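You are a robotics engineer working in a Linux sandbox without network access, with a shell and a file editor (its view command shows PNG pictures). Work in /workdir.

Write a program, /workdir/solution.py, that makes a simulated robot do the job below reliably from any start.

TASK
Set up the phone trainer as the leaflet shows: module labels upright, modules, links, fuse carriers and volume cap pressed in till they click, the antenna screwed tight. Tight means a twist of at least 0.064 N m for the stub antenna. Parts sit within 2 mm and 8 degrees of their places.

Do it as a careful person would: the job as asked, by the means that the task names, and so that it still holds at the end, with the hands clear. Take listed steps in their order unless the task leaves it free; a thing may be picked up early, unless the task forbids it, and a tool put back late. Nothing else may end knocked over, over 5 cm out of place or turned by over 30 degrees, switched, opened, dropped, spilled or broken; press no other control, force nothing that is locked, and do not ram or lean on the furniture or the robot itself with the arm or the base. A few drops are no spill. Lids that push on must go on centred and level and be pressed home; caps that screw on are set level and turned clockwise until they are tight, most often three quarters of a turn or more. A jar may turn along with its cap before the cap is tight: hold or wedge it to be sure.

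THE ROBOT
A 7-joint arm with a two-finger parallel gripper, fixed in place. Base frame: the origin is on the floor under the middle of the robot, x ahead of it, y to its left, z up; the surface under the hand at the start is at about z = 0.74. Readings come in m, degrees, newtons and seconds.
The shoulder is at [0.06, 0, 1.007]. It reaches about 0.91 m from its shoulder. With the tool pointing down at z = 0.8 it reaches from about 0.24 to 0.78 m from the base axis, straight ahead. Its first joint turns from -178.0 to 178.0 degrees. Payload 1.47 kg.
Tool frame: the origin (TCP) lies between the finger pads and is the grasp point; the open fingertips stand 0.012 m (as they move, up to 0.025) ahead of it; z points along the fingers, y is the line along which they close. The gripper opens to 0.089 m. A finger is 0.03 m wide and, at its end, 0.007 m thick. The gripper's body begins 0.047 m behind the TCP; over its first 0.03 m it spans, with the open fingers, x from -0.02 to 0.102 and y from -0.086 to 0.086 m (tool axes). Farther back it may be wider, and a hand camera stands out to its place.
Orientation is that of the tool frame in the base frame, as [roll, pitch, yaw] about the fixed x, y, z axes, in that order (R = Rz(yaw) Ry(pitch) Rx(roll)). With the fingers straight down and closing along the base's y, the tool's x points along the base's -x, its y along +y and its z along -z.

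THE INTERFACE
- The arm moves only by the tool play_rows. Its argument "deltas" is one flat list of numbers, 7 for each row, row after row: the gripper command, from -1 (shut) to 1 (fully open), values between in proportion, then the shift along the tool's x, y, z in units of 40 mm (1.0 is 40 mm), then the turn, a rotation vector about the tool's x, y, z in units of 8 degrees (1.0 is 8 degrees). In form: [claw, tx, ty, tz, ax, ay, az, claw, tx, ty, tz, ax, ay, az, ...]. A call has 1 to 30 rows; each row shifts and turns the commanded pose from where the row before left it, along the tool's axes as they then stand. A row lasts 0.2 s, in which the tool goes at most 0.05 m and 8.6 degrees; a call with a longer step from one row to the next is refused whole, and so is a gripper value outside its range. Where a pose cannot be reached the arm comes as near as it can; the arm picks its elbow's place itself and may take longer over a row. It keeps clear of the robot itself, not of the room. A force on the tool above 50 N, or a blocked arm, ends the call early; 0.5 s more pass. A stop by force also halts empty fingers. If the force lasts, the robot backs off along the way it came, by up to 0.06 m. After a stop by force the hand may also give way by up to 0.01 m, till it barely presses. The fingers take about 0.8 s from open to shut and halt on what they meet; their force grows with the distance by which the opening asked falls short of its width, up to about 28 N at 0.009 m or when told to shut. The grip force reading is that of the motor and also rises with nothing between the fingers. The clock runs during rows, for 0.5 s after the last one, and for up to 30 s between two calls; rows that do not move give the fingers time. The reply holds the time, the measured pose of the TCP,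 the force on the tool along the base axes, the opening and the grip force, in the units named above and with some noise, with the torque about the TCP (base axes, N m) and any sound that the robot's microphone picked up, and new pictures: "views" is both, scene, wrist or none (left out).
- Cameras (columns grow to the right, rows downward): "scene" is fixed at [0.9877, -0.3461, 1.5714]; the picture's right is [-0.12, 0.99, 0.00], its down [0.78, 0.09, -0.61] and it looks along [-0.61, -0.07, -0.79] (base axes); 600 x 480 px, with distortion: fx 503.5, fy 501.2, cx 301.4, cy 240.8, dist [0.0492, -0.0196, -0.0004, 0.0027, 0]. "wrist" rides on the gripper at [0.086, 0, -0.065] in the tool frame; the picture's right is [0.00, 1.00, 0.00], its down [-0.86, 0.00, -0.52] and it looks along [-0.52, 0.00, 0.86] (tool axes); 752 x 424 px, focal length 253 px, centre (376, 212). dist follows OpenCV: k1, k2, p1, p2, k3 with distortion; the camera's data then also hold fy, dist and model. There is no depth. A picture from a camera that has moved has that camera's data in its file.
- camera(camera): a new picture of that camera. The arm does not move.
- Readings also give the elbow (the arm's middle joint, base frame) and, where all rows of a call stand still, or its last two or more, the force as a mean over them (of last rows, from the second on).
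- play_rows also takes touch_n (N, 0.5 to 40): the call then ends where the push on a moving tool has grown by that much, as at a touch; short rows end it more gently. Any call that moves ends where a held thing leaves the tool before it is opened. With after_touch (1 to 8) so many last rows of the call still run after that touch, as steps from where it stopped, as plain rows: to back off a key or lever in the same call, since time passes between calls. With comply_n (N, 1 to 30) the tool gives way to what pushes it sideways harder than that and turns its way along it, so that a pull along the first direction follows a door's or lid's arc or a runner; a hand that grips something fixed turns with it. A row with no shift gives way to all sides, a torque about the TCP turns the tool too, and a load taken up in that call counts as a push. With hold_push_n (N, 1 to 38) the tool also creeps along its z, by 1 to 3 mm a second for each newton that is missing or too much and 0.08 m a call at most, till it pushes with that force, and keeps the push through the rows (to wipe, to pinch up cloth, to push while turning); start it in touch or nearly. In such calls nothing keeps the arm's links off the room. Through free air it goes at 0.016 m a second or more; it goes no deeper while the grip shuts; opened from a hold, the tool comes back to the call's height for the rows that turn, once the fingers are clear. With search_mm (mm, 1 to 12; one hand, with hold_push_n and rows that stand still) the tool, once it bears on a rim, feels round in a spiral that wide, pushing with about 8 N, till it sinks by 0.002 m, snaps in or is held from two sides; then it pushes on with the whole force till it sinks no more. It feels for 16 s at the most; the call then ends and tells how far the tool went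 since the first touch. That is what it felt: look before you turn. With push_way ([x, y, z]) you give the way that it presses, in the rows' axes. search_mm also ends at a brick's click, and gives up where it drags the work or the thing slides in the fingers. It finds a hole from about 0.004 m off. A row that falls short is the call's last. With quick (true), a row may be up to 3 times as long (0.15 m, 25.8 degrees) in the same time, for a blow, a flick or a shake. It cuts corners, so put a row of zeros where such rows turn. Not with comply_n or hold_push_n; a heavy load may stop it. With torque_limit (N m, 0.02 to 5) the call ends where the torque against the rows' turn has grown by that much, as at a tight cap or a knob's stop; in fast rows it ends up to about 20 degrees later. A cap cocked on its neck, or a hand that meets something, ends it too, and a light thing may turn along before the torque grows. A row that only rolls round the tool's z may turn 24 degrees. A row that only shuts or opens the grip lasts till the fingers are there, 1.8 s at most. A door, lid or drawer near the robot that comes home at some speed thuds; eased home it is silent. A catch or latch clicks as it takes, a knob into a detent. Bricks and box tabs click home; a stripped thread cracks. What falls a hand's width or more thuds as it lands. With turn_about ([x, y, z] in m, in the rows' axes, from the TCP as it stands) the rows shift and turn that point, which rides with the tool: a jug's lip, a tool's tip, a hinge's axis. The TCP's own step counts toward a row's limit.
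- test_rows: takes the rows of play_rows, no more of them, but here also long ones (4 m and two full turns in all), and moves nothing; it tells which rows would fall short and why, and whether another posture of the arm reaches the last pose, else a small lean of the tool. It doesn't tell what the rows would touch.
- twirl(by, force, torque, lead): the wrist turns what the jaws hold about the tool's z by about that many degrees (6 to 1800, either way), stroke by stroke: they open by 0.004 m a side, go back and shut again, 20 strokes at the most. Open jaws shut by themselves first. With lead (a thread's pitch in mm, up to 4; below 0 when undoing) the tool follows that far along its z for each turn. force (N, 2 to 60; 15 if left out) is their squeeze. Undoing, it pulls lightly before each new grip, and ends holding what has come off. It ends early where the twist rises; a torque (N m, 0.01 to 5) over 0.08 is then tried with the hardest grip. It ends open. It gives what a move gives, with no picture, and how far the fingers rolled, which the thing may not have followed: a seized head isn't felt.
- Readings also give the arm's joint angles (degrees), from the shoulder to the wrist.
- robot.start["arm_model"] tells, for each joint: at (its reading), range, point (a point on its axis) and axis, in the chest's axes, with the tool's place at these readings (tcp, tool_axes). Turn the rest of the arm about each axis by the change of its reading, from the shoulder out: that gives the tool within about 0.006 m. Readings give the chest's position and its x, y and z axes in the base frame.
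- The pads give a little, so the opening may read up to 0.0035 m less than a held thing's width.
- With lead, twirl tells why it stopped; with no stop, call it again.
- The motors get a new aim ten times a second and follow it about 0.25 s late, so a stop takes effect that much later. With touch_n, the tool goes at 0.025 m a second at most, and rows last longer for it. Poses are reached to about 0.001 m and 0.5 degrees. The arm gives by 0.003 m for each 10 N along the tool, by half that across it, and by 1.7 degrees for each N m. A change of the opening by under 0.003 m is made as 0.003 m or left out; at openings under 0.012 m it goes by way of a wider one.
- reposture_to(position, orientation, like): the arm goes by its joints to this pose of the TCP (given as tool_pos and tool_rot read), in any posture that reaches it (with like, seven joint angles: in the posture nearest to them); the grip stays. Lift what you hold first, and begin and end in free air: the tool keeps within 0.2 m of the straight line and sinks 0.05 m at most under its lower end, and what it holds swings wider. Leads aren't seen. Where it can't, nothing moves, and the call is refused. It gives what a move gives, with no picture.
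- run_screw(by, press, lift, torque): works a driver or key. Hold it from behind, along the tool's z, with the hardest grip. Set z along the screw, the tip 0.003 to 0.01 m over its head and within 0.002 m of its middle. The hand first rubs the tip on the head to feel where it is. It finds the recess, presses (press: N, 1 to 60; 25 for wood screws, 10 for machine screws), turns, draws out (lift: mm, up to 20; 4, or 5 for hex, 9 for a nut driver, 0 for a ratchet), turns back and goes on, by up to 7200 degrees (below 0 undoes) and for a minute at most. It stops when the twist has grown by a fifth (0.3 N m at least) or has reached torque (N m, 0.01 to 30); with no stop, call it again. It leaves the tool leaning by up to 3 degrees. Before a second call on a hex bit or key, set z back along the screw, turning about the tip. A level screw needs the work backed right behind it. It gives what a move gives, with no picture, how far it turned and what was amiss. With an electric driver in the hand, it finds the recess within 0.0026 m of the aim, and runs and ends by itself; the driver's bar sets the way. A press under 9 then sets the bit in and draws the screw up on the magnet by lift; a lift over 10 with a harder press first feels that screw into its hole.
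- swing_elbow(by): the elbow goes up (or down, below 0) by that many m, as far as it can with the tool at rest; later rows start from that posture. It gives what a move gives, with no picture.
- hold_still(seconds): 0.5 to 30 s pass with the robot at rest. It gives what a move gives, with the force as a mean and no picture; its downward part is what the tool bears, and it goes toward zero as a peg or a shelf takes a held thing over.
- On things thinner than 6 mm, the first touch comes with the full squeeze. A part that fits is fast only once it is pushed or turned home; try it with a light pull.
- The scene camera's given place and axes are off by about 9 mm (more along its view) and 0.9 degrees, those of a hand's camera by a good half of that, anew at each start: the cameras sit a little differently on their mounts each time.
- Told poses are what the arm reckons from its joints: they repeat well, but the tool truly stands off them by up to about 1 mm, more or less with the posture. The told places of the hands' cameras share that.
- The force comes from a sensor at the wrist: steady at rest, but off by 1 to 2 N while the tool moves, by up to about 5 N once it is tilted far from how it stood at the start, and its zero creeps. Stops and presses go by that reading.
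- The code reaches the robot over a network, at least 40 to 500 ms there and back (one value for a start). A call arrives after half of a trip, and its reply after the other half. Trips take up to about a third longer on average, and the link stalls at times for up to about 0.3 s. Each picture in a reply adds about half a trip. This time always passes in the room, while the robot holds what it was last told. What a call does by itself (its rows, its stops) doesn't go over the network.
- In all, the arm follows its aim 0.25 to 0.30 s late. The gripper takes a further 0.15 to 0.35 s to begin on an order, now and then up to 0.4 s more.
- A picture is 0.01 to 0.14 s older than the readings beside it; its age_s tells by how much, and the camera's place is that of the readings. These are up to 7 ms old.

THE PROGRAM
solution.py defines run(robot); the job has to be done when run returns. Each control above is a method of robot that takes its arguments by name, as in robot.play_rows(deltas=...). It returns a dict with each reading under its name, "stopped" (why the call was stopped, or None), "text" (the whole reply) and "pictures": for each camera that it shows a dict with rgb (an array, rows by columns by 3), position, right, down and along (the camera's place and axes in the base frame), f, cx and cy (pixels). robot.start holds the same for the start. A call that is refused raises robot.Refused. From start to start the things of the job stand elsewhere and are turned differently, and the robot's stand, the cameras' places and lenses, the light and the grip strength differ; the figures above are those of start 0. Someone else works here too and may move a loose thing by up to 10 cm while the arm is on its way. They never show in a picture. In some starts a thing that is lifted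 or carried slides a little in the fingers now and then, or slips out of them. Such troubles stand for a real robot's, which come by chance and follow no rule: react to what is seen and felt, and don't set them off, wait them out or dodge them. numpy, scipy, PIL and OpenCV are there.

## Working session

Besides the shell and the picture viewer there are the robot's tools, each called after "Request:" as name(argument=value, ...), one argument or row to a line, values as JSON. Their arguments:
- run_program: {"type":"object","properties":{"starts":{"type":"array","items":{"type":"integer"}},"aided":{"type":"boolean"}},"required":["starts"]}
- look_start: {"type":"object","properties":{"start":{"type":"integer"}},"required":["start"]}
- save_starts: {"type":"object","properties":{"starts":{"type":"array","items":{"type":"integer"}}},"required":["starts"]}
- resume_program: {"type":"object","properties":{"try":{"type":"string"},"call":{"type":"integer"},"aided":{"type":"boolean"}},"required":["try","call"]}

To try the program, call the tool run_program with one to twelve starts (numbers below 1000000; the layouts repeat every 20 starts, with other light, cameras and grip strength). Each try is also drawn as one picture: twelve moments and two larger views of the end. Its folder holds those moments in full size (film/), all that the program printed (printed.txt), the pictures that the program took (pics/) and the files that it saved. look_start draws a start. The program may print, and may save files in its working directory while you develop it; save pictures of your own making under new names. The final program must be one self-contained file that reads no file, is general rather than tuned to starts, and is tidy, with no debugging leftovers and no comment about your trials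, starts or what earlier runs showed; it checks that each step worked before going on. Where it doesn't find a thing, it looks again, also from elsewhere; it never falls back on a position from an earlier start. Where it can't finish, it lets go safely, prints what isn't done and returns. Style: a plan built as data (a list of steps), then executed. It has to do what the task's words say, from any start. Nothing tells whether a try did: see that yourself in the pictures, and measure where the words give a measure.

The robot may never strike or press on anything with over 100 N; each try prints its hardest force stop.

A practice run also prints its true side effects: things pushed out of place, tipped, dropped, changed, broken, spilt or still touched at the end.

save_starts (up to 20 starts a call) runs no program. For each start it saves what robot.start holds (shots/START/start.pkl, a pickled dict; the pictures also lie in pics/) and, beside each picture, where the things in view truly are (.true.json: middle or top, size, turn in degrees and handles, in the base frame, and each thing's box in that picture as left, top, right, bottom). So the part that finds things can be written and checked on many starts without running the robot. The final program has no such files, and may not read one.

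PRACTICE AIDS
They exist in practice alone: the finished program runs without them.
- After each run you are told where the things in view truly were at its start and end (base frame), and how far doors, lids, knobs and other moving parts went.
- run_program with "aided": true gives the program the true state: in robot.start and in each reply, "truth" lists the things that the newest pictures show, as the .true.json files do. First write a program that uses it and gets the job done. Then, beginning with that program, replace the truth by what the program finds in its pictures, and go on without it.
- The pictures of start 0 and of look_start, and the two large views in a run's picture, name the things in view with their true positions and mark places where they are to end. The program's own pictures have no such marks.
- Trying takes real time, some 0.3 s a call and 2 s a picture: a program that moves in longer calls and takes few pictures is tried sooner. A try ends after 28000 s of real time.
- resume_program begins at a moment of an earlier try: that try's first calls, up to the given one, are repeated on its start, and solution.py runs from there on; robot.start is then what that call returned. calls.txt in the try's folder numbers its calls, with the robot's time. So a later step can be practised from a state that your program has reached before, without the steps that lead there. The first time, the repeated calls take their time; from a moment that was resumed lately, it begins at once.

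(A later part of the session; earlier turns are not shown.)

View /workdir/runs/010_start3/film.png

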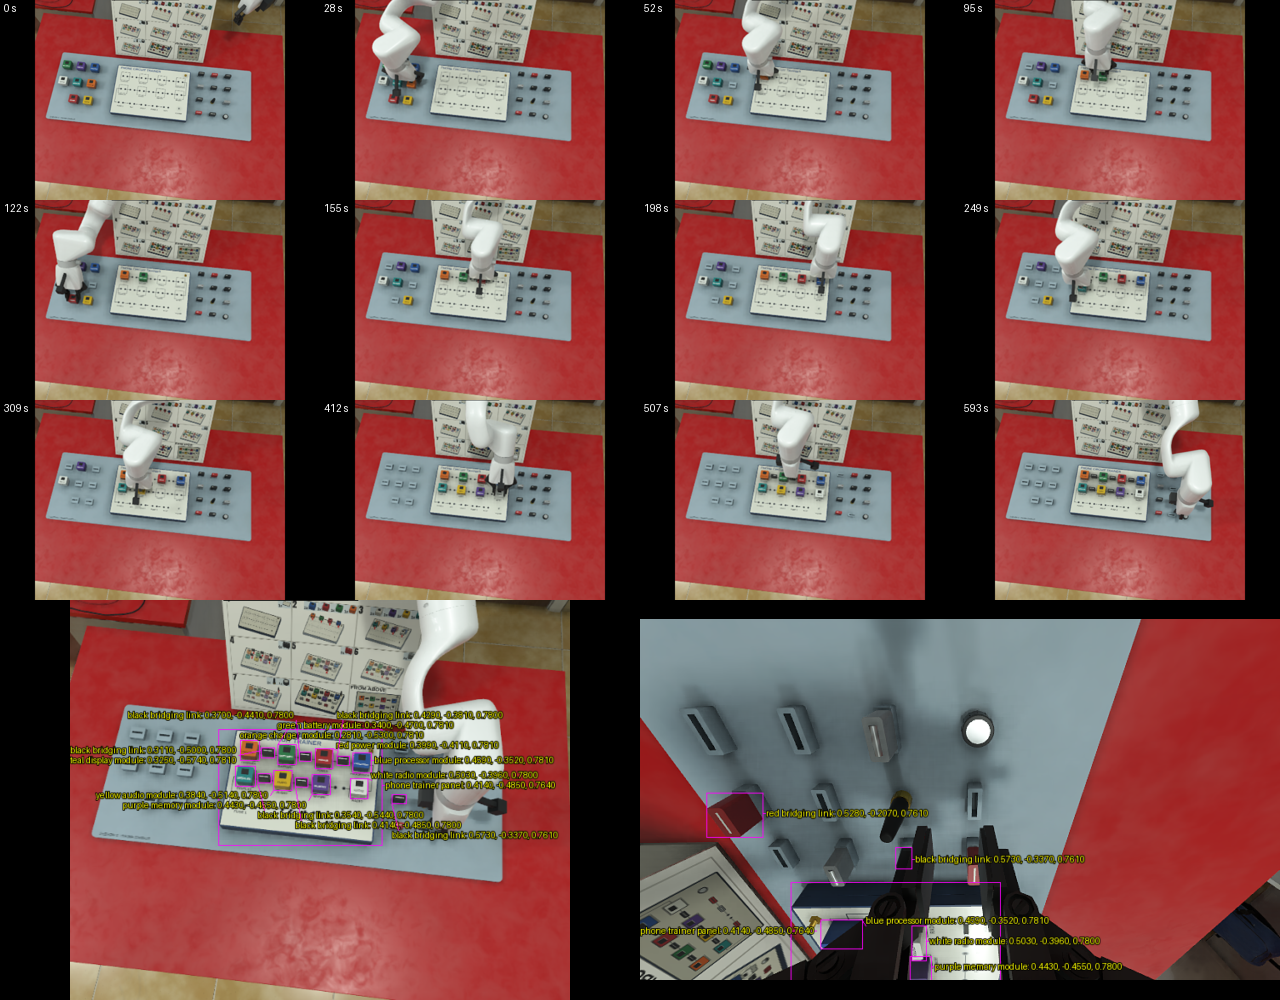

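```bash
cd /workdir && ls && wc -l src/* && cat src/a_base.py src/b_shapes.py
```

```text
__pycache__
build.sh
dev
pics
runs
shots
solution.py
src
start0
  133 src/a_base.py
  155 src/b_shapes.py
  218 src/c_vision.py
  110 src/d_parts.py
   82 src/e_chain.py
  112 src/f_arm.py
  386 src/g_job.py
   22 src/z_dev.py
 1218 total
"""Sets up the phone trainer as its leaflet shows.

PLAN lists the leaflet's steps. The program finds the panel and the leaflet,
calibrates the hand camera on the panel's sockets, and then takes each step:
it finds the part, grips it, measures it in the fingers, sets it on its place
and presses it till it clicks, or screws it tight.

Poses are 4 x 4 matrices; lengths are in metres. The panel's frame lies in the
middle of its face, x along the rows and y toward the heading. A part's frame
lies in the middle of its body's underside, x along its pins and z up.
"""
from collections import namedtuple

import cv2
import numpy as np
from scipy.optimize import least_squares, linear_sum_assignment
from scipy.spatial import ConvexHull
from scipy.spatial.transform import Rotation

# ---------------------------------------------------------------- the job

Step = namedtuple("Step", "number kind colour place")

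ROWS = (0.062, 0.0, -0.064)
MODULE_COLUMNS = (-0.126, -0.042, 0.042, 0.126)
LINK_COLUMNS = (-0.084, 0.0, 0.084)
FRONT_ROW = {"FUSE 1": -0.126, "KEY": -0.076, "FAULT": -0.026, "FUSE 2": 0.024, "BOOT": 0.074}
VOLUME_SHAFT = (0.130, -0.064)
ANTENNA_STUD = (0.146, 0.096)

PLAN = [
    Step(2, "module", "orange", (MODULE_COLUMNS[0], ROWS[0])),
    Step(2, "module", "green", (MODULE_COLUMNS[1], ROWS[0])),
    Step(2, "module", "red", (MODULE_COLUMNS[2], ROWS[0])),
    Step(2, "module", "blue", (MODULE_COLUMNS[3], ROWS[0])),
    Step(3, "module", "teal", (MODULE_COLUMNS[0], ROWS[1])),
    Step(3, "module", "yellow", (MODULE_COLUMNS[1], ROWS[1])),
    Step(3, "module", "purple", (MODULE_COLUMNS[2], ROWS[1])),
    Step(3, "module", "white", (MODULE_COLUMNS[3], ROWS[1])),
    *(Step(4, "link", "black", (x, y)) for y in ROWS[:2] for x in LINK_COLUMNS),
    Step(5, "link", "red", (FRONT_ROW["KEY"], ROWS[2])),
    Step(5, "link", "red", (FRONT_ROW["BOOT"], ROWS[2])),
    Step(6, "fuse carrier", "grey", (FRONT_ROW["FUSE 1"], ROWS[2])),
    Step(6, "fuse carrier", "grey", (FRONT_ROW["FUSE 2"], ROWS[2])),
    Step(7, "volume cap", "black", VOLUME_SHAFT),
    Step(7, "antenna", "black", ANTENNA_STUD),
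]

PIN_OFFSET = 0.0095
PIN_LENGTH = 0.011
PANEL_FACE = (0.330, 0.226)
PANEL_HEIGHT = 0.029
LEAFLET_FACE = (0.420, 0.301)
LEAFLET_LEAN = 30.5
MAX_OPENING = 0.089
PANEL_TINT = np.array([1.0, 0.99, 0.92])
TABLE_HEIGHT = 0.745
CLEARANCE = 0.007
MIN_ROOM, AMPLE_ROOM = 0.022, 0.055
SOCKETS = np.array([
    (x + side * PIN_OFFSET, y, 0.0)
    for y, columns in zip(ROWS, (MODULE_COLUMNS + LINK_COLUMNS,) * 2 + (FRONT_ROW.values(),))
    for x in columns for side in (-1, 1)])

UP = np.array([0.0, 0.0, 1.0])


class Trouble(Exception):
    """Something did not go as planned; the step may be tried again."""


# ---------------------------------------------------------------- poses

def pose_of(rotation=np.eye(3), position=(0, 0, 0)):
    pose = np.eye(4)
    pose[:3, :3], pose[:3, 3] = rotation, position
    return pose


def shift(x, y, z):
    return pose_of(position=(x, y, z))


def turn(axis, degrees):
    return pose_of(Rotation.from_euler(axis, degrees, degrees=True).as_matrix())


def motion(six):
    """The pose for a shift and a rotation vector."""
    return pose_of(cv2.Rodrigues(np.asarray(six[3:6], float))[0], six[:3])


def six_of(pose):
    return np.r_[pose[:3, 3], Rotation.from_matrix(pose[:3, :3]).as_rotvec()]


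def inverse(pose):
    return pose_of(pose[:3, :3].T, -pose[:3, :3].T @ pose[:3, 3])


def apply(pose, points):
    return np.asarray(points) @ pose[:3, :3].T + pose[:3, 3]


def raised(pose, height):
    return shift(0, 0, height) @ pose


def level(position, yaw):
    return shift(*position) @ turn("z", yaw)


def yaw_of(pose):
    return np.degrees(np.arctan2(pose[1, 0], pose[0, 0]))


def distance(a, b):
    return np.linalg.norm(a[:3, 3] - b[:3, 3])


def angle(a, b):
    return np.degrees(np.linalg.norm(six_of(inverse(a) @ b)[3:]))


def between(a, b, share):
    rotation = a[:3, :3] @ motion(six_of(inverse(a) @ b) * share)[:3, :3]
    return pose_of(rotation, a[:3, 3] + share * (b[:3, 3] - a[:3, 3]))


def unit(vectors):
    return vectors / np.maximum(np.linalg.norm(vectors, axis=-1, keepdims=True), 1e-12)


# ---------------------------------------------------------------- shapes

def outline(length, width, radius, z, x=0.0, y=0.0, spacing=0.0015):
    """Points round a rounded rectangle, counter-clockwise."""
    points = []
    half = np.array([length / 2 - radius, width / 2 - radius])
    corners = half * [(1, 1), (-1, 1), (-1, -1), (1, -1), (1, 1)]
    for k in range(4):
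        arc = (k + np.linspace(0, 1, 9 if half.max() < 1e-6 else 3)) * np.pi / 2
        rim = radius * np.c_[np.cos(arc), np.sin(arc)]
        points.extend(corners[k] + rim[:-1])
        count = int(np.ceil(np.linalg.norm(corners[k + 1] - corners[k]) / spacing - 1e-6))
        points.extend(np.linspace(corners[k], corners[k + 1], count, endpoint=False) + rim[-1])
    points = np.array(points) + (x, y)
    return np.c_[points, np.full(len(points), z)]


def circle(radius, z, x=0.0):
    return outline(2 * radius, 2 * radius, radius, z, x)


def polygon(corners, sign):
    """Straight edges (start, end, sign) through corners, counter-clockwise; the sign is as for a Shape's marks."""
    return [(start, end, sign) for start, end in zip(corners, np.roll(corners, -1, 0))]


def sides(length, width, sign, y=0.0):
    return polygon(np.array([(1, 1), (-1, 1), (-1, -1), (1, -1)]) * (length / 2, width / 2) + (0, y), sign)


def octagon(radius, sign):
    angles = np.radians(np.arange(0, 360, 45))
    return polygon(1.07 * radius * np.c_[np.cos(angles), np.sin(angles)], sign)


class Hull:
    """A convex body, as the planes that bound it."""

    def __init__(self, points):
        self.points = np.asarray(points, float)
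        self.planes = np.unique(ConvexHull(self.points).equations.round(6), axis=0)

    def gap(self, points):
        """About how far points lie outside; below 0 they are inside."""
        return (points @ self.planes[:, :3].T + self.planes[:, 3]).max(-1)

    def hides(self, points, eye):
        """Whether the body stands between each point and the eye."""
        outside = points @ self.planes[:, :3].T + self.planes[:, 3] + 0.0002
        rate = (eye - points) @ self.planes[:, :3].T
        crossing = -outside / np.where(np.abs(rate) < 1e-12, 1e-12, rate)
        enters = np.where(rate < 0, crossing, 0.0).max(1)
        leaves = np.where(rate >= 0, crossing, 1.0).min(1)
        return np.maximum(enters, 0) < leaves


def box(xs, ys, zs):
    return Hull([(x, y, z) for x in xs for y in ys for z in zs])


class Shape:
    """A thing as upright solids (lower rim, upper rim) and marks on its top.

    A mark is an outline, how high it stands on that, and a sign: 1 where it is
    brighter than what lies round it, -1 where it is darker.
    """

    def __init__(self, solids, marks=()):
        self.solids, self.marks = solids, marks
        self.hulls = [Hull(np.vstack(rims)) for rims in solids]
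        self.points = np.vstack([hull.points for hull in self.hulls]) if solids else None

    def edges(self, eye):
        """Points on the edges seen from an eye, with their tangents and signs."""
        found = []

        def add(ring, seen, sign=0):
            following = np.roll(ring, -1, 0)
            signs = np.full((len(ring), 1), sign)
            found.append(np.c_[(ring + following) / 2, unit(following - ring), signs][seen])

        for lower, upper in self.solids:
            outward = np.cross(np.roll(lower, -1, 0) - lower, upper - lower)
            facing = np.sum(outward * (eye - lower), 1) > 0
            add(upper, facing | (eye[2] > upper[0, 2]))
            add(lower, facing | (eye[2] < lower[0, 2]))
            for k in np.flatnonzero(facing != np.roll(facing, 1)):
                count = max(int(np.linalg.norm(upper[k] - lower[k]) / 0.002), 1)
                line = np.linspace(lower[k], upper[k], count + 2)[1:-1]
                found.append(np.c_[line, np.tile(np.r_[unit(upper[k] - lower[k]), 0], (count, 1))])
        for ring, height, sign in self.marks:
            facing = np.sum(np.cross(np.roll(ring, -1, 0) - ring, UP) * (eye - ring), 1) > 0
            add(ring, facing & (eye[2] > ring[0, 2]), sign)
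            add(ring + height * UP, ~facing & (eye[2] > ring[0, 2]), sign)
        found = np.vstack(found)
        for hull in self.hulls:
            found = found[~hull.hides(found[:, :3], eye)]
        return found[:, :3], found[:, 3:6], found[:, 6]


def prism(length, width, radius, top):
    return outline(length, width, radius, 0.0), outline(length, width, radius, top)


# top: the height of its top face; foot: how far it reaches below its underside;
# entry: how high its foot is over the panel as it meets its place;
# seat: how high its underside ends over the panel; sides: its sizes along x and y;
# depth: how far the fingers may reach below its top; repeat: the turn after
# which it looks the same, 0 if it is round; pattern: the edges on its top.
Kind = namedtuple("Kind", "shape top foot entry seat sides depth repeat pattern")

PLUG = prism(0.027, 0.012, 0.0025, 0.021)
PLUG_PATTERN = sides(0.027, 0.012, 0) + sides(0.022, 0.003, 1)[::2]
KINDS = {
    "module": Kind(
        Shape([prism(0.036, 0.036, 0.003, 0.023)], [(outline(0.016, 0.013, 0.0002, 0.023, y=0.006), 0.001, -1)]),
        0.023, PIN_LENGTH, 0.0, 0.0, (0.036, 0.036), 0.019, 360,
        sides(0.036, 0.036, 0) + sides(0.016, 0.013, -1, y=0.006)),
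    "link": Kind(
        Shape([PLUG], [(outline(0.019, 0.0022, 0.0002, 0.021), 0.0007, 1)]),
        0.021, PIN_LENGTH, 0.0, 0.0, (0.027, 0.012), 0.016, 180, PLUG_PATTERN),
    "fuse carrier": Kind(
        Shape([PLUG], [(outline(0.018, 0.0044, 0.0002, 0.021), 0.0003, -1), (outline(0.0172, 0.002, 0.0002, 0.022), 0.0, 1)]),
        0.021, PIN_LENGTH, 0.0, 0.0, (0.027, 0.012), 0.016, 180, PLUG_PATTERN),
    "volume cap": Kind(
        Shape([(circle(0.011, 0.0), circle(0.0106, 0.0133))], [(circle(0.0083, 0.0135), 0.0003, 1)]),
        0.0137, 0.0, 0.011, 0.001, (0.022, 0.022), 0.010, 0, octagon(0.0083, 1) + octagon(0.011, 0)),
    "antenna": Kind(
        Shape([(circle(0.0081, 0.0), circle(0.0078, 0.0098)), (circle(0.007, 0.0098), circle(0.0042, 0.0505))]),
        0.0505, 0.0, 0.007, 0.0026, (0.0115, 0.0115), 0.0205, 0, None),
}

PANEL = Shape([], [(outline(*PANEL_FACE, 0.001, 0.0, spacing=0.005), 0.0, 1)])
LEAFLET = Shape([], [(outline(*LEAFLET_FACE, 0.001, 0.0, spacing=0.01), 0.0, 1)])


def fingertip(opening):
    """How far the fingertips stand ahead of the TCP."""
    return 0.025 - 0.013 * (opening / MAX_OPENING) ** 2.4


def hand_boxes(opening):
    """The hand as boxes (xs, ys, zs) in the tool's frame: two fingertips, the fingers' roots and the body."""
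    half, tip = opening / 2, fingertip(opening)
    boxes = [((-0.015, 0.015), sorted((side * half, side * (half + thick))), (tip - back, tip - front))
             for thick, front, back in ((0.009, 0.0, 0.02), (0.016, 0.02, 0.045), (0.04, 0.045, 0.075))
             for side in (-1, 1)]
    return np.array(boxes + [((-0.02, 0.102), (-0.086, 0.086), (-0.09, -0.047))])


def box_gap(points, limits):
    """How far the nearest of some points is from a box."""
    return np.linalg.norm(points - np.clip(points, limits[:, 0], limits[:, 1]), axis=1).min()
```

```bash
cd /workdir && cat src/c_vision.py src/d_parts.py
```

```text
# ---------------------------------------------------------------- pictures

class View:
    """A picture with its camera's pose; mount corrects the pose as told, white is the panel's colour."""

    def __init__(self, picture, mount=np.eye(4), white=np.full(3, 200.0)):
        axes = np.c_[picture["right"], picture["down"], picture["along"]]
        self.told = pose_of(Rotation.from_matrix(axes).as_matrix(), picture["position"])
        self.pose = self.told @ mount
        self.focal = np.array([picture["f"], picture.get("fy", picture["f"])])
        self.centre = np.array([picture["cx"], picture["cy"]]) - 0.5
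        rgb = np.ascontiguousarray(picture["rgb"])
        if picture.get("dist") is not None:
            matrix = np.diag([*self.focal, 1.0])
            matrix[:2, 2] = self.centre
            rgb = cv2.undistort(rgb, matrix, np.asarray(picture["dist"], float))
        self.rgb = cv2.GaussianBlur(rgb.astype(np.float32), (0, 0), 0.6)
        self.white, self.blockers = white, []

    @property
    def eye(self):
        return self.pose[:3, 3]

    def project(self, points, pose=None):
        local = apply(inverse(self.pose if pose is None else pose), points)
        return self.centre + self.focal * local[..., :2] / np.maximum(local[..., 2:], 1e-3)

    def on_plane(self, pixels, z):
        """Where the rays through pixels meet a level plane."""
        flat = (np.asarray(pixels, float) - self.centre) / self.focal
        rays = np.concatenate([flat, np.ones_like(flat[..., :1])], -1) @ self.pose[:3, :3].T
        return self.eye + rays * (z - self.eye[2]) / np.minimum(rays[..., 2:], -1e-3)

    def holds(self, pixels, border=2):
        size = np.array(self.rgb.shape[1::-1])
        return np.all((pixels >= border) & (pixels <= size - 1 - border), -1)

    def sees(self, points):
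        """Whether points lie in the picture and behind none of the known things."""
        seen = self.holds(self.project(points))
        for hull, pose in self.blockers:
            local = inverse(pose)
            seen &= ~hull.hides(apply(local, points), apply(local, self.eye))
        return seen

    def colours(self, pixels):
        pixels = np.asarray(pixels, np.float32)
        grid = pixels if pixels.ndim == 3 else pixels[None]
        values = cv2.remap(self.rgb, grid[..., 0], grid[..., 1], cv2.INTER_LINEAR,
                           borderMode=cv2.BORDER_REPLICATE)
        return values if pixels.ndim == 3 else values[0]

    def plan_view(self, frame, xs, ys):
        """The picture laid onto a frame's plane, and where it has content."""
        pixels = self.project(apply(frame, np.dstack([*np.meshgrid(xs, ys), np.zeros((len(ys), len(xs)))])))
        return self.colours(pixels), self.holds(pixels)


def peak_offset(before, at, after):
    return 0.5 * (before - after) / np.minimum(before - 2 * at + after, -1e-9)


def match_edges(view, shape, pose, reach):
    """Looks across each of a shape's edges for the picture's edge.

    Gives the edge points in the shape's frame, the edges' normals in the
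    picture, how far along them the picture's edges lie, and their weights.
    """
    points, tangents, signs = shape.edges(apply(inverse(pose), view.eye))
    seen = view.sees(apply(pose, points))
    points, tangents, signs = points[seen], tangents[seen], signs[seen]
    if not len(points):
        return points, np.zeros((0, 2)), np.zeros(0), np.zeros(0)
    pixels = view.project(apply(pose, points))
    along = unit(view.project(apply(pose, points + 0.0005 * tangents)) - pixels)
    normals = np.c_[along[:, 1], -along[:, 0]]
    steps = np.arange(-reach - 1.5, reach + 1.6, 0.5)
    across = pixels[:, None] + steps[:, None] * normals[:, None]
    profile = sum(view.colours(across + side * along[:, None]) for side in (-1, 0, 1)) / 3
    change = (profile[:, 4:] - profile[:, :-4]) / (profile[:, 4:] + profile[:, :-4] + 80).mean(2, keepdims=True)
    strength = np.where(signs[:, None] == 0, np.sqrt((change ** 2).mean(2)), signs[:, None] * change.mean(2))
    steps = steps[3:-3]
    inner = strength[:, 1:-1]
    peaks = (inner >= strength[:, :-2]) & (inner > strength[:, 2:])
    merit = peaks * np.sqrt(np.maximum(inner, 0)) * np.exp(-0.5 * (steps / reach) ** 2)
    best, rows = merit.argmax(1), np.arange(len(points))
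    around = [strength[rows, best + k] for k in range(3)]
    offsets = steps[best] + 0.5 * np.clip(peak_offset(*around), -1, 1)
    weights = np.clip((around[1] - 0.012) / 0.05, 0, 1) * peaks[rows, best]
    return points, normals, offsets, weights


def fit_shape(view, shape, pose, spread, reaches=(5, 3, 2, 1.5, 1.5), frame=None, anchors=None):
    """Moves a shape's pose till its edges lie on the picture's.

    spread tells how far it may be off: three shifts and three turns (degrees)
    along the axes of frame. anchors are points of the shape with the pixels at
    which they were seen. Gives the pose and the share of its edges that fit.
    """
    pivot = pose_of((pose if frame is None else frame)[:3, :3], pose[:3, 3])
    rest = inverse(pivot) @ pose
    scale = np.r_[spread[:3], np.radians(spread[3:])]
    state, support = np.zeros(6), 0.0

    def placed(values):
        return pivot @ motion(values * scale) @ rest

    for reach in reaches:
        points, normals, offsets, weights = match_edges(view, shape, placed(state), reach)
        if len(points) < 6:
            return pose, 0.0
        targets = view.project(apply(placed(state), points)) + offsets[:, None] * normals
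        if anchors is not None and len(anchors[0]):
            points = np.vstack([points, np.repeat(anchors[0], 2, 0)])
            targets = np.vstack([targets, np.repeat(anchors[1], 2, 0)])
            normals = np.vstack([normals, np.tile(np.eye(2), (len(anchors[0]), 1))])
            weights = np.r_[weights, np.full(2 * len(anchors[0]), 8.0)]

        def misses(values):
            return np.sum((view.project(apply(placed(values), points)) - targets) * normals, 1)

        miss = misses(state)
        slopes = np.stack([(misses(state + 0.01 * step) - miss) / 0.01 for step in np.eye(6)], 1)
        change = np.zeros(6)
        for width in (0.6 * reach, 0.35 * reach, 0.3 * reach):
            trust = weights / (1 + ((miss + slopes @ change) / width) ** 2) ** 2
            change = np.linalg.solve(slopes.T @ (trust[:, None] * slopes) + np.eye(6),
                                     -slopes.T @ (trust * miss) - state)
        state += change
        left = (miss + slopes @ change)[:len(offsets)]
        support = np.mean(np.minimum(2 * weights[:len(offsets)], 1) * (np.abs(left) < 0.8))
    return placed(state), support


def scan(view, frame, spans, cell, pattern, yaws):
    """Slides and turns a pattern of straight edges over a frame's plane.

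    Gives the places where all of the edges show, as (merit, pose), best first.
    """
    margin = int(max(np.hypot(*end) for edge in pattern for end in edge[:2]) / cell) + 2
    columns, rows = (int(span / cell) for span in spans)
    rgb, inside = view.plan_view(frame, *(np.arange(-n - margin, n + margin + 1) * cell for n in (columns, rows)))
    gy, gx = np.gradient(cv2.GaussianBlur(np.log(rgb + 40), (0, 0), 0.8), axis=(0, 1))
    energy = (gx ** 2 + gy ** 2).mean(2) + 0.02 ** 2
    pale_x, pale_y = gx[..., :2].mean(2), gy[..., :2].mean(2)
    xx, xy, yy = ((a * b).mean(2) / energy for a, b in ((gx, gx), (gx, gy), (gy, gy)))
    merits = []
    for yaw in yaws:
        rotation, total = turn("z", yaw)[:2, :2], 0.0
        for start, end, sign in pattern:
            ny, nx = (float(value) for value in rotation @ unit(end - start) * (1, -1))
            if sign:
                rise = np.maximum(sign * (nx * pale_x + ny * pale_y), 0)
                response = rise ** 2 / (pale_x ** 2 + pale_y ** 2 + 0.02 ** 2)
            else:
                response = nx * nx * xx + 2 * nx * ny * xy + ny * ny * yy
            response = np.where(inside, response, np.float32(0.3))
            count = int(np.clip(np.linalg.norm(end - start) / cell / 2, 2, 12))
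            spots = np.round(np.linspace(start, end, count + 2)[1:-1] @ rotation.T / cell).astype(int) + margin
            seen = sum(response[y:y + 2 * rows + 1, x:x + 2 * columns + 1] for x, y in spots) / count
            total = total + np.log(0.1 + 0.9 * seen)
        merits.append(np.exp(total / len(pattern)))
    best, turned = np.max(merits, 0), np.argmax(merits, 0)
    peaks = np.argwhere((best == cv2.dilate(best, np.ones((margin, margin)))) & (best > 0.45))
    return sorted(((best[y, x], frame @ level(((x - columns) * cell, (y - rows) * cell, 0), yaws[turned[y, x]]))
                   for y, x in peaks), key=lambda found: -found[0])


# ---------------------------------------------------------------- the panel

def find_panel(view, z, around, span):
    """The panel's pose in a picture, but for a half turn, or None."""
    found = scan(view, shift(*around[:2], z), (span, span), 0.004, sides(*PANEL_FACE, 1), range(0, 180, 3))
    if not found or found[0][0] < 0.6:
        return None
    pose, support = fit_shape(view, PANEL, found[0][1], (0.01, 0.01, 0.005, 0.3, 0.3, 3), (6, 4, 2, 1.5))
    return level(pose[:3, 3], yaw_of(pose)) if support > 0.5 else None


def find_sockets(view, panel, reach):
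    """The free sockets that show near their places: their points and pixels."""
    cell, half = 0.0004, 15
    slack = int(reach / cell)
    radius = np.hypot(*np.meshgrid(*[np.arange(-half, half + 1) * cell] * 2))
    pattern = cv2.GaussianBlur(np.digitize(radius, (0.0024, 0.0043)).astype(np.float32) ** 0.75, (0, 0), 1.2)
    steps = np.arange(-half - slack, half + slack + 1) * cell
    points, pixels = [], []
    for socket in SOCKETS[view.sees(apply(panel, SOCKETS))]:
        rgb, inside = view.plan_view(panel @ shift(*socket), steps, steps)
        if not inside.all():
            continue
        merit = cv2.matchTemplate(rgb.mean(2), pattern, cv2.TM_CCOEFF_NORMED)
        row, column = np.unravel_index(merit.argmax(), merit.shape)
        if merit[row, column] > 0.87 and 0 < row < 2 * slack and 0 < column < 2 * slack:
            dx = column - slack + peak_offset(*merit[row, column - 1:column + 2])
            dy = row - slack + peak_offset(*merit[row - 1:row + 2, column])
            points.append(socket)
            pixels.append(view.project(apply(panel, socket + (dx * cell, dy * cell, 0))))
    return np.reshape(points, (-1, 3)), np.reshape(pixels, (-1, 2))


def calibrate(views, sightings, panel):
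    """The hand camera's true place on its mount and the panel's pose, from sockets seen in several views."""
    def unpack(values):
        return motion(values[:6]), level(panel[:3, 3] + values[6:9], yaw_of(panel) + np.degrees(values[9]))

    def misses(values):
        mount, place = unpack(values)
        slack = values[10:].reshape(-1, 6)
        seen = [view.project(apply(place, points), view.told @ mount @ motion(off)) - pixels
                for view, (points, pixels), off in zip(views, sightings, slack)]
        return np.r_[np.vstack(seen).ravel() / 0.15, values[:3] / 0.005,
                     (slack / np.repeat([0.0003, 0.001], 3)).ravel()]

    result = least_squares(misses, np.zeros(10 + 6 * len(views)), loss="soft_l1", x_scale=0.001)
    return (*unpack(result.x), np.median(np.abs(result.fun)) * 0.15)


def find_leaflet(view, panel):
    """The pose of the leaflet's face, which leans back behind the panel, or None."""
    found = []
    for away in np.arange(0.1, 0.27, 0.008):
        for yaw in range(-12, 13, 3):
            foot = panel @ level((0, away, -PANEL_HEIGHT), yaw)
            face = foot @ turn("x", 90 - LEAFLET_LEAN) @ shift(0, LEAFLET_FACE[1] / 2, 0)
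            found += scan(view, face, (0.12, 0), 0.004, sides(*LEAFLET_FACE, 1), [0])
    if not found:
        return None
    face = max(found, key=lambda place: place[0])[1]
    face, support = fit_shape(view, LEAFLET, face, (0.01, 0.01, 0.001, 0.5, 0.2, 2), (4, 3, 2), frame=panel)
    return face if support > 0.4 else None


# ---------------------------------------------------------------- the parts

HUES = {"red": 357, "orange": 20, "yellow": 46, "green": 135, "teal": 178, "blue": 215, "purple": 265}


class Part:
    """A part with its pose, and how well that fitted the picture."""

    def __init__(self, kind, colour, pose, support=1.0):
        self.kind, self.colour, self.pose, self.support = kind, colour, pose, support

    @property
    def model(self):
        return KINDS[self.kind]

    def blockers(self):
        return [(hull, self.pose) for hull in self.model.shape.hulls]


def colour_of(view, model, pose):
    """The name of a part's colour, from the faces of its body that the camera sees."""
    lower, upper = model.shape.solids[-1]
    outward = unit(np.cross(np.roll(lower, -1, 0) - lower, upper - lower))
    facing = np.sum(outward * unit(apply(inverse(pose), view.eye) - lower), 1) > 0.25
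    walls = [(lower + share * (upper - lower))[facing] for share in (0.3, 0.5, 0.7)]
    points = apply(pose, np.vstack([upper * (0.78, 0.78, 1), *walls]))
    points = points[view.sees(points)]
    if len(points) < 15:
        return None
    tones = view.colours(view.project(points)) / view.white
    around = view.colours(view.project(apply(pose, circle(0.032, -model.foot)))) / view.white
    light = np.percentile(around.mean(1), 70)
    hue, saturation, value = cv2.cvtColor(np.float32([[np.median(tones, 0)]]), cv2.COLOR_RGB2HSV)[0, 0]
    darkest = np.percentile(tones.mean(1), 20)
    note("colour", round(hue), round(saturation, 2), round(value / light, 2), round(darkest / light, 2), round(light, 2))
    if saturation > 0.27 and saturation * value > 0.12 * light:
        return min(HUES, key=lambda name: abs((HUES[name] - hue + 180) % 360 - 180))
    if model is KINDS["module"]:
        return "white"
    return "black" if darkest < 0.4 * light else "grey"


def brass_spots(view, frame, spans):
    """Places in a plane where a patch of brass about as big as the antenna's nut shows."""
    cell = 0.001
    xs, ys = (np.arange(-span, span, cell) for span in spans)
    rgb, inside = view.plan_view(frame, xs, ys)
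    hue, saturation, value = cv2.split(cv2.cvtColor(np.float32(rgb / view.white), cv2.COLOR_RGB2HSV))
    brass = inside & (hue > 28) & (hue < 70) & (saturation > 0.3) & (saturation * value > 0.08)
    joined = cv2.morphologyEx(brass.astype(np.uint8), cv2.MORPH_CLOSE, np.ones((9, 9)))
    stats = cv2.connectedComponentsWithStats(joined)[2][1:]
    return [frame @ shift(xs[0] + (x + width / 2) * cell, ys[0] + (y + height / 2) * cell, 0)
            for x, y, width, height, area in stats if area > 15 and 10 < max(width, height) < 32]


def stands_dark(view, pose):
    """Whether the picture is dark all along the antenna's rod."""
    rod = apply(pose, np.linspace(0.018, 0.046, 8)[:, None] * UP)
    return view.sees(rod).mean() > 0.6 and np.median(view.colours(view.project(rod)) / view.white) < 0.3


def settle(view, kind, pose, reaches=(4, 2.5, 1.5, 1.5)):
    """A standing part, fitted to the picture from a near pose; None if it is not there."""
    model = KINDS[kind]
    pose, support = fit_shape(view, model.shape, pose, (0.003, 0.003, 0.0004, 0.7, 0.7, 4 if model.repeat else 0.01), reaches)
    colour = colour_of(view, model, pose) if support > 0.4 else None
    if colour is None or kind == "antenna" and not stands_dark(view, pose):
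        return None
    if kind == "link" and colour == "grey":
        return settle(view, "fuse carrier", pose, (1.5, 1.5))
    return Part(kind, colour if model.repeat else "black", pose, support)


def find_parts(view, ground, spans, kinds=("module", "link", "volume cap", "antenna")):
    """The parts that stand on a frame's plane, within spans of its origin."""
    parts, known = [], list(view.blockers)
    for kind in kinds:
        model = KINDS[kind]
        if model.pattern is None:
            groups = [[raised(spot @ shift(x, y, 0), -0.005) for x in (-0.005, 0, 0.005) for y in (-0.005, 0, 0.005)]
                      for spot in brass_spots(view, raised(ground, 0.005), spans)]
        else:
            yaws = range(-model.repeat // 2, model.repeat // 2, 6) if model.repeat else [0]
            found = scan(view, raised(ground, model.foot + model.top), spans, 0.001, model.pattern, yaws)
            groups = [[raised(top, -model.top)] for merit, top in found if merit > 0.68]
        for group in groups:
            fits = [settle(view, kind, pose) for pose in group if view.sees(apply(pose, [model.top * UP]))[0]]
            fits = [part for part in fits if part]
            if fits:
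                parts.append(max(fits, key=lambda part: part.support))
                view.blockers = view.blockers + parts[-1].blockers()
    view.blockers = known
    return parts
```

```bash
cd /workdir && cat src/e_chain.py src/f_arm.py src/z_dev.py build.sh dev/load.py dev/brief.py
```

```text
# ---------------------------------------------------------------- the arm

class Chain:
    """The arm's joints and links, to choose postures that keep clear of the leaflet."""

    SWINGS = (0, 20, -20, 40, -40, 60, -60, 75, 90)

    def __init__(self, start):
        model = start["arm_model"]
        chest = pose_of(np.transpose(start["chest axes"]), start["chest position"])
        self.zero, self.limits = np.array(model["at"]), np.array(model["range"])
        self.points, self.axes = apply(chest, model["point"]), unit(np.array(model["axis"]) @ chest[:3, :3].T)
        self.tool = chest @ pose_of(np.transpose(model["tool_axes"]), model["tcp"])
        self.shoulder = self.points[1]
        self.obstacle = None

    def forward(self, joints):
        """The tool's pose, and each joint's point and axis."""
        pose, points, axes = np.eye(4), [], []
        for point, axis, change in zip(self.points, self.axes, np.radians(joints - self.zero)):
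            points.append(apply(pose, point))
            axes.append(pose[:3, :3] @ axis)
            rotation = cv2.Rodrigues(axis * change)[0]
            pose = pose @ pose_of(rotation, point - rotation @ point)
        return pose @ self.tool, np.array(points), np.array(axes)

    def solve(self, pose, seed):
        """Joint angles for a pose, near the seed and with its swing (the third joint); or None."""
        joints = np.array(seed, float)
        for _ in range(40):
            now, points, axes = self.forward(joints)
            miss = np.r_[pose[:3, 3] - now[:3, 3], 0.3 * cv2.Rodrigues(pose[:3, :3] @ now[:3, :3].T)[0].ravel()]
            if np.linalg.norm(miss) < 0.0003:
                joints = (joints + 180) % 360 - 180
                free = np.all((joints > self.limits[:, 0] + 5) & (joints < self.limits[:, 1] - 5))
                return joints if free and joints[3] > 36 and joints[5] > 16 else None
            slopes = np.vstack([np.cross(axes, now[:3, 3] - points).T, 0.3 * axes.T])
            slopes[:, 2] = 0
            change = slopes.T @ np.linalg.solve(slopes @ slopes.T + 1e-4 * np.eye(6), miss)
            joints += np.degrees(change / max(1, np.abs(change).max() / 0.35))
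        return None

    def room(self, joints):
        """How far the arm and the open hand keep from the obstacle."""
        if self.obstacle is None:
            return np.inf
        tool, points, axes = self.forward(joints)
        elbow, wrist, ahead = points[3], points[4], tool[:3, 2]
        forearm = wrist - 0.17 * axes[4]
        links = [(points[1], points[2] - 0.06 * axes[2], 0.05), (wrist, points[6] - 0.07 * ahead, 0.045),
                 (points[6] - 0.1 * ahead, tool[:3, 3] - 0.09 * ahead, 0.05), (forearm, wrist, 0.045)]
        for side in (-1, 1):
            links += [(elbow + side * 0.045 * axes[3], forearm, 0.046), (elbow + side * 0.045 * axes[3], elbow, 0.05),
                      (forearm, wrist + side * 0.05 * axes[5], 0.042)]
        gaps = [box_gap(apply(inverse(tool), self.obstacle), limits) for limits in hand_boxes(0.06)[-3:]]
        for start, end, radius in links:
            share = np.clip((self.obstacle - start) @ (end - start) / np.sum((end - start) ** 2), 0, 1)
            gaps.append(np.linalg.norm(self.obstacle - start - share[:, None] * (end - start), axis=1).min() - radius)
        return min(gaps)

    def posture(self, *poses):
        """The joint angles for the first pose whose swing suits all the poses best, and the room it leaves."""
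        toward = np.degrees(np.arctan2(*(poses[0][:3, 3] - self.shoulder)[1::-1]))
        roll = (toward - yaw_of(poses[0] @ turn("z", 90)) - 90 + 180) % 360 - 180
        seeds = {0: (toward, 45, 0, 75, 0, 45, roll)}
        best = (-np.inf, None, -np.inf)
        for swing in self.SWINGS:
            seed = np.array(seeds[min(seeds, key=lambda known: abs(known - swing))], float)
            seed[2] = swing
            first = self.solve(poses[0], seed)
            if first is None:
                continue
            seeds[swing] = first
            solved = [first] + [self.solve(pose, first) for pose in poses[1:]]
            if all(joints is not None for joints in solved):
                room = min(self.room(joints) for joints in solved)
                best = max(best, (min(room, 0.06) - 0.0001 * abs(swing), first, room), key=lambda option: option[0])
                if room > 0.06:
                    break
        return best[1:]


class Arm:
    """Moves the tool and keeps the newest readings."""

    def __init__(self, robot):
        self.robot, self.chain = robot, Chain(robot.start)
        self.opening, self.clicks, self.picture = MAX_OPENING, 0, None
        self.read(robot.start)
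        self.aim = self.pose

    def read(self, reply):
        self.pose = pose_of(Rotation.from_euler("xyz", reply["tool_rot"], degrees=True).as_matrix(), reply["tool_pos"])
        self.joints = np.array(reply["joint angles"], float)
        self.force = np.array(reply.get("mean force", reply["force"]), float)
        self.moment = np.array(reply["moment"], float)
        self.width, self.stopped, self.text = reply["grip_width"], reply["stopped"], reply["text"]
        self.picture = reply.get("pictures", {}).get("wrist")
        self.clicks += any("heard" in line and ("snap" in line or "click" in line) for line in self.text.splitlines())
        if self.stopped:
            self.aim = self.pose

    def move(self, *poses, still=0, step=0.04, loaded=False, look=False, **options):
        """Goes straight from pose to pose, then rests for some rows. True if nothing stopped it.

        Under load the tool lags its aim, so the rows then go on from the aim.
        """
        if not loaded:
            self.aim = self.pose
        changes = []
        for pose in poses:
            start = self.aim
            count = int(max(distance(start, pose) / step, angle(start, pose) / 8)) + 1
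            for share in np.arange(1, count + 1) / count:
                following = between(start, pose, share)
                changes.append(six_of(inverse(self.aim) @ following))
                self.aim = following
        claw = float(np.clip(2 * self.opening / MAX_OPENING - 1, -1, 1))
        rows = [(claw, *change[:3] / 0.04, *np.degrees(change[3:]) / 8) for change in changes + [np.zeros(6)] * still]
        for first in range(0, len(rows), 30):
            views = "wrist" if look and first + 30 >= len(rows) else "none"
            self.read(self.robot.play_rows(deltas=np.ravel(rows[first:first + 30]).tolist(), views=views, **options))
            if self.stopped:
                return False
        return True

    def set_opening(self, opening, look=False):
        self.opening = opening
        self.move(still=3, look=look)

    def snapshot(self):
        """The hand camera's picture from where the tool is."""
        if self.picture is None:
            self.picture = self.robot.camera(camera="wrist")["pictures"]["wrist"]
        return self.picture

    def lowest(self, pose, load):
        """The height of the lowest point of the hand and of what it carries (points in the tool's frame)."""
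        corners = [(x, y, z) for xs, ys, zs in hand_boxes(self.width) for x in xs for y in ys for z in zs]
        return apply(pose, np.vstack([corners, load]))[:, 2].min()

    def route(self, goal, posture, floor, load):
        """Legs (pose, joints) to a goal: up, across with everything above the floor, and down."""
        chain = self.chain
        for height in floor + np.array([0.002, 0.015, 0.03, 0.06, 0.1, 0.15, 0.2, 0.25, 0.3]):
            up, over = (raised(pose, max(height - self.lowest(pose, load), 0)) for pose in (self.pose, goal))
            legs = [(up, chain.solve(up, self.joints) if distance(up, self.pose) else self.joints),
                    (over, chain.solve(over, posture)), (goal, chain.solve(goal, posture))]
            if any(joints is None for _, joints in legs):
                continue
            across = np.linspace(legs[0][1], legs[1][1], 24)
            need = min(0.03, chain.room(legs[0][1]), chain.room(legs[2][1])) - 0.003
            if all(self.lowest(chain.forward(joints)[0], load) > floor and chain.room(joints) > need for joints in across):
                return legs
        raise Trouble("there is no free way for the arm")

    def travel(self, goal, posture, floor, load):
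        """Goes to a goal in free air and ends in the given posture's swing."""
        for pose, joints in self.route(goal, posture, floor, load):
            if distance(pose, self.pose) < 0.003 and angle(pose, self.pose) < 1 and abs(joints[2] - self.joints[2]) < 10:
                continue
            if np.abs(joints - self.joints).max() < 15 and abs(joints[2] - self.joints[2]) < 10:
                self.move(pose)
            else:
                self.reposture(pose, joints)
            if self.stopped:
                raise Trouble(f"the arm was stopped: {self.stopped}")

    def reposture(self, pose, joints):
        orientation = Rotation.from_matrix(pose[:3, :3]).as_euler("xyz", degrees=True)
        try:
            self.read(self.robot.reposture_to(position=pose[:3, 3].tolist(), orientation=orientation.tolist(),
                                              like=joints.tolist()))
        except self.robot.Refused as refusal:
            raise Trouble(f"the arm refused a move: {refusal}") from None

    def push(self, limit, deepest):
        """Presses straight down till a click, a force or a height of the TCP, then relaxes. True at a click.

        The arm bends outward as it pushes, so its aim is drawn inward to match.
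        """
        start, rest, clicks, aside = self.pose, self.free_force, self.clicks, np.zeros(3)
        inward = unit((self.chain.shoulder - start[:3, 3]) * (1, 1, 0))
        for depth in np.arange(0.003, 0.055, 0.003):
            bend = max(depth - 0.001 - (start[2, 3] - self.pose[2, 3]), 0)
            self.move(shift(*(aside + 0.42 * bend * inward - depth * UP)) @ start, still=2, loaded=True)
            load = self.force - rest
            aside += 0.0002 * load * (1, 1, 0)
            if self.clicks > clicks or self.stopped or load[2] > limit or self.pose[2, 3] < deepest:
                break
        self.move(raised(start, self.pose[2, 3] - start[2, 3]), still=2, step=0.01, loaded=True)
        return self.clicks > clicks




np.set_printoptions(suppress=True, precision=2, linewidth=200)
def note(*a): print("   .", *a)
class Logged:
    def __init__(s, robot): s.r = robot; s.start = robot.start; s.Refused = robot.Refused; s.n = 0; s.log = []
    def __getattr__(s, name):
        def call(**k):
            r = getattr(s.r, name)(**k); s.n += 1
            extra = [l for l in r['text'].split('\n') if not l.startswith(('clock', 'tool_', 'force', 'mean force', 'moment', 'grip_w', 'finger_f', 'joint', 'elbow', 'chest'))]
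            s.log.append((name, k, {a: b for a, b in r.items() if a != 'pictures'}, list(r.get('pictures', {}))))
            if 'tool_pos' in r:
                B = np.array([[.7071, .7071, 0], [-.7071, .7071, 0], [0, 0, 1]])
                print('#%d %s t%.0f' % (s.n, name[:4], r['clock']), (B @ (np.array(r['tool_pos']) - (.414, -.484, .774)) * 1e3).round(1), 'F', (B @ r.get('mean force', r['force'])).round(1), 'w', r['grip_width'], 'J', np.round(r['joint angles']).astype(int), *[a for a in k if a in ('touch_n', 'search_mm')], *r.get('pictures', {}), *extra)
            return r
        return call
run_plain = run
def run(robot):
    import pickle
    robot = Logged(robot)
    try: run_plain(robot)
    finally: pickle.dump(robot.log, open('log.pkl', 'wb'))
#!/bin/bash
cd /workdir; cat src/[a-z]_*.py > solution.py; python -m py_compile solution.py && wc -l solution.py
import pickle, json, time, glob, os, sys
for f in sorted(glob.glob('/workdir/src/[a-y]_*.py')): exec(compile(open(f).read(),f,'exec'))
np.set_printoptions(suppress=True,precision=2,linewidth=170)
def draw(view,items,zoom=4,half=70,centre=None):
    px0=view.project(apply(items[0][1],(0,0,.01))) if centre is None else np.array(centre)
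    M=np.array([[zoom,0,-zoom*(px0[0]-half)],[0,zoom,-zoom*(px0[1]-half)]],float)
    im=cv2.warpAffine((255*(np.clip(view.rgb,0,255)/255)**.75)[:,:,::-1].astype('u1'),M,(int(2*half*zoom),)*2,flags=cv2.INTER_CUBIC)
    for shape,pose in items:
        pts,n,o,w=match_edges(view,shape,pose,1.5)
        for p,oo,ww in zip(view.project(apply(pose,pts)),o,w):
            q=M@np.r_[p,1]; cv2.circle(im,(int(round(q[0])),int(round(q[1]))),1,(0,255,0) if ww>.3 and abs(oo)<.8 else (255,0,255),-1)
    return im
def grid(ims,n):
    ims=list(ims)
    while len(ims)%n: ims.append(ims[0]*0)
    return np.vstack([np.hstack(ims[k:k+n]) for k in range(0,len(ims),n)])
def tool_of(r): return pose_of(Rotation.from_euler('xyz',r['tool_rot'],degrees=True).as_matrix(),r['tool_pos'])
def note(*a): print("   .",*a) if VERB else None
VERB=False
def load_run(folder):
    L=pickle.load(open(folder+'/log.pkl','rb')); files=sorted(f for f in glob.glob(folder+'/pics/*.png') if not os.path.basename(f).startswith('000')); out={}; k=0; last=None
    for n,(name,kw,r,pics) in enumerate(L,1):
        if 'tool_pos' in r: last=r
        r=dict(last,**r); r['pictures']={}; r['call']=(name,kw)
        for cam in pics:
            r['pictures'][cam]=Pic(files[k]); assert cam in files[k],(cam,files[k]); k+=1
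        out[n]=r
    return out
class Pic(dict):
    def __init__(s,f):
        s.f=f; s.update(json.load(open(f[:-4]+'.json')))
    def __missing__(s,k):
        if k=='rgb': return cv2.imread(s.f)[:,:,::-1]
        raise KeyError(k)
def calib_of(folder):
    import re
    l=[x for x in open(folder+'/printed.txt') if 'calibrated' in x][0]; v=[float(x) for x in re.findall(r'-?\d+\.?\d*',l)]
    return motion(np.array(v[:6])/1e3),level(np.array(v[6:9])/1e3,v[9])
import sys,re
for f in sys.argv[1:]:
    print('>>',f)
    for l in open(f+'/printed.txt'):
        if l.startswith('#') and not re.search('heard|leant|left|short|search|twir',l): continue
        if 'colour ' in l and '=====' not in l or 'survey' in l: continue
        print(re.sub(r'\s+',' ',l.replace('np.float64','').replace('array',''))[:200])
```

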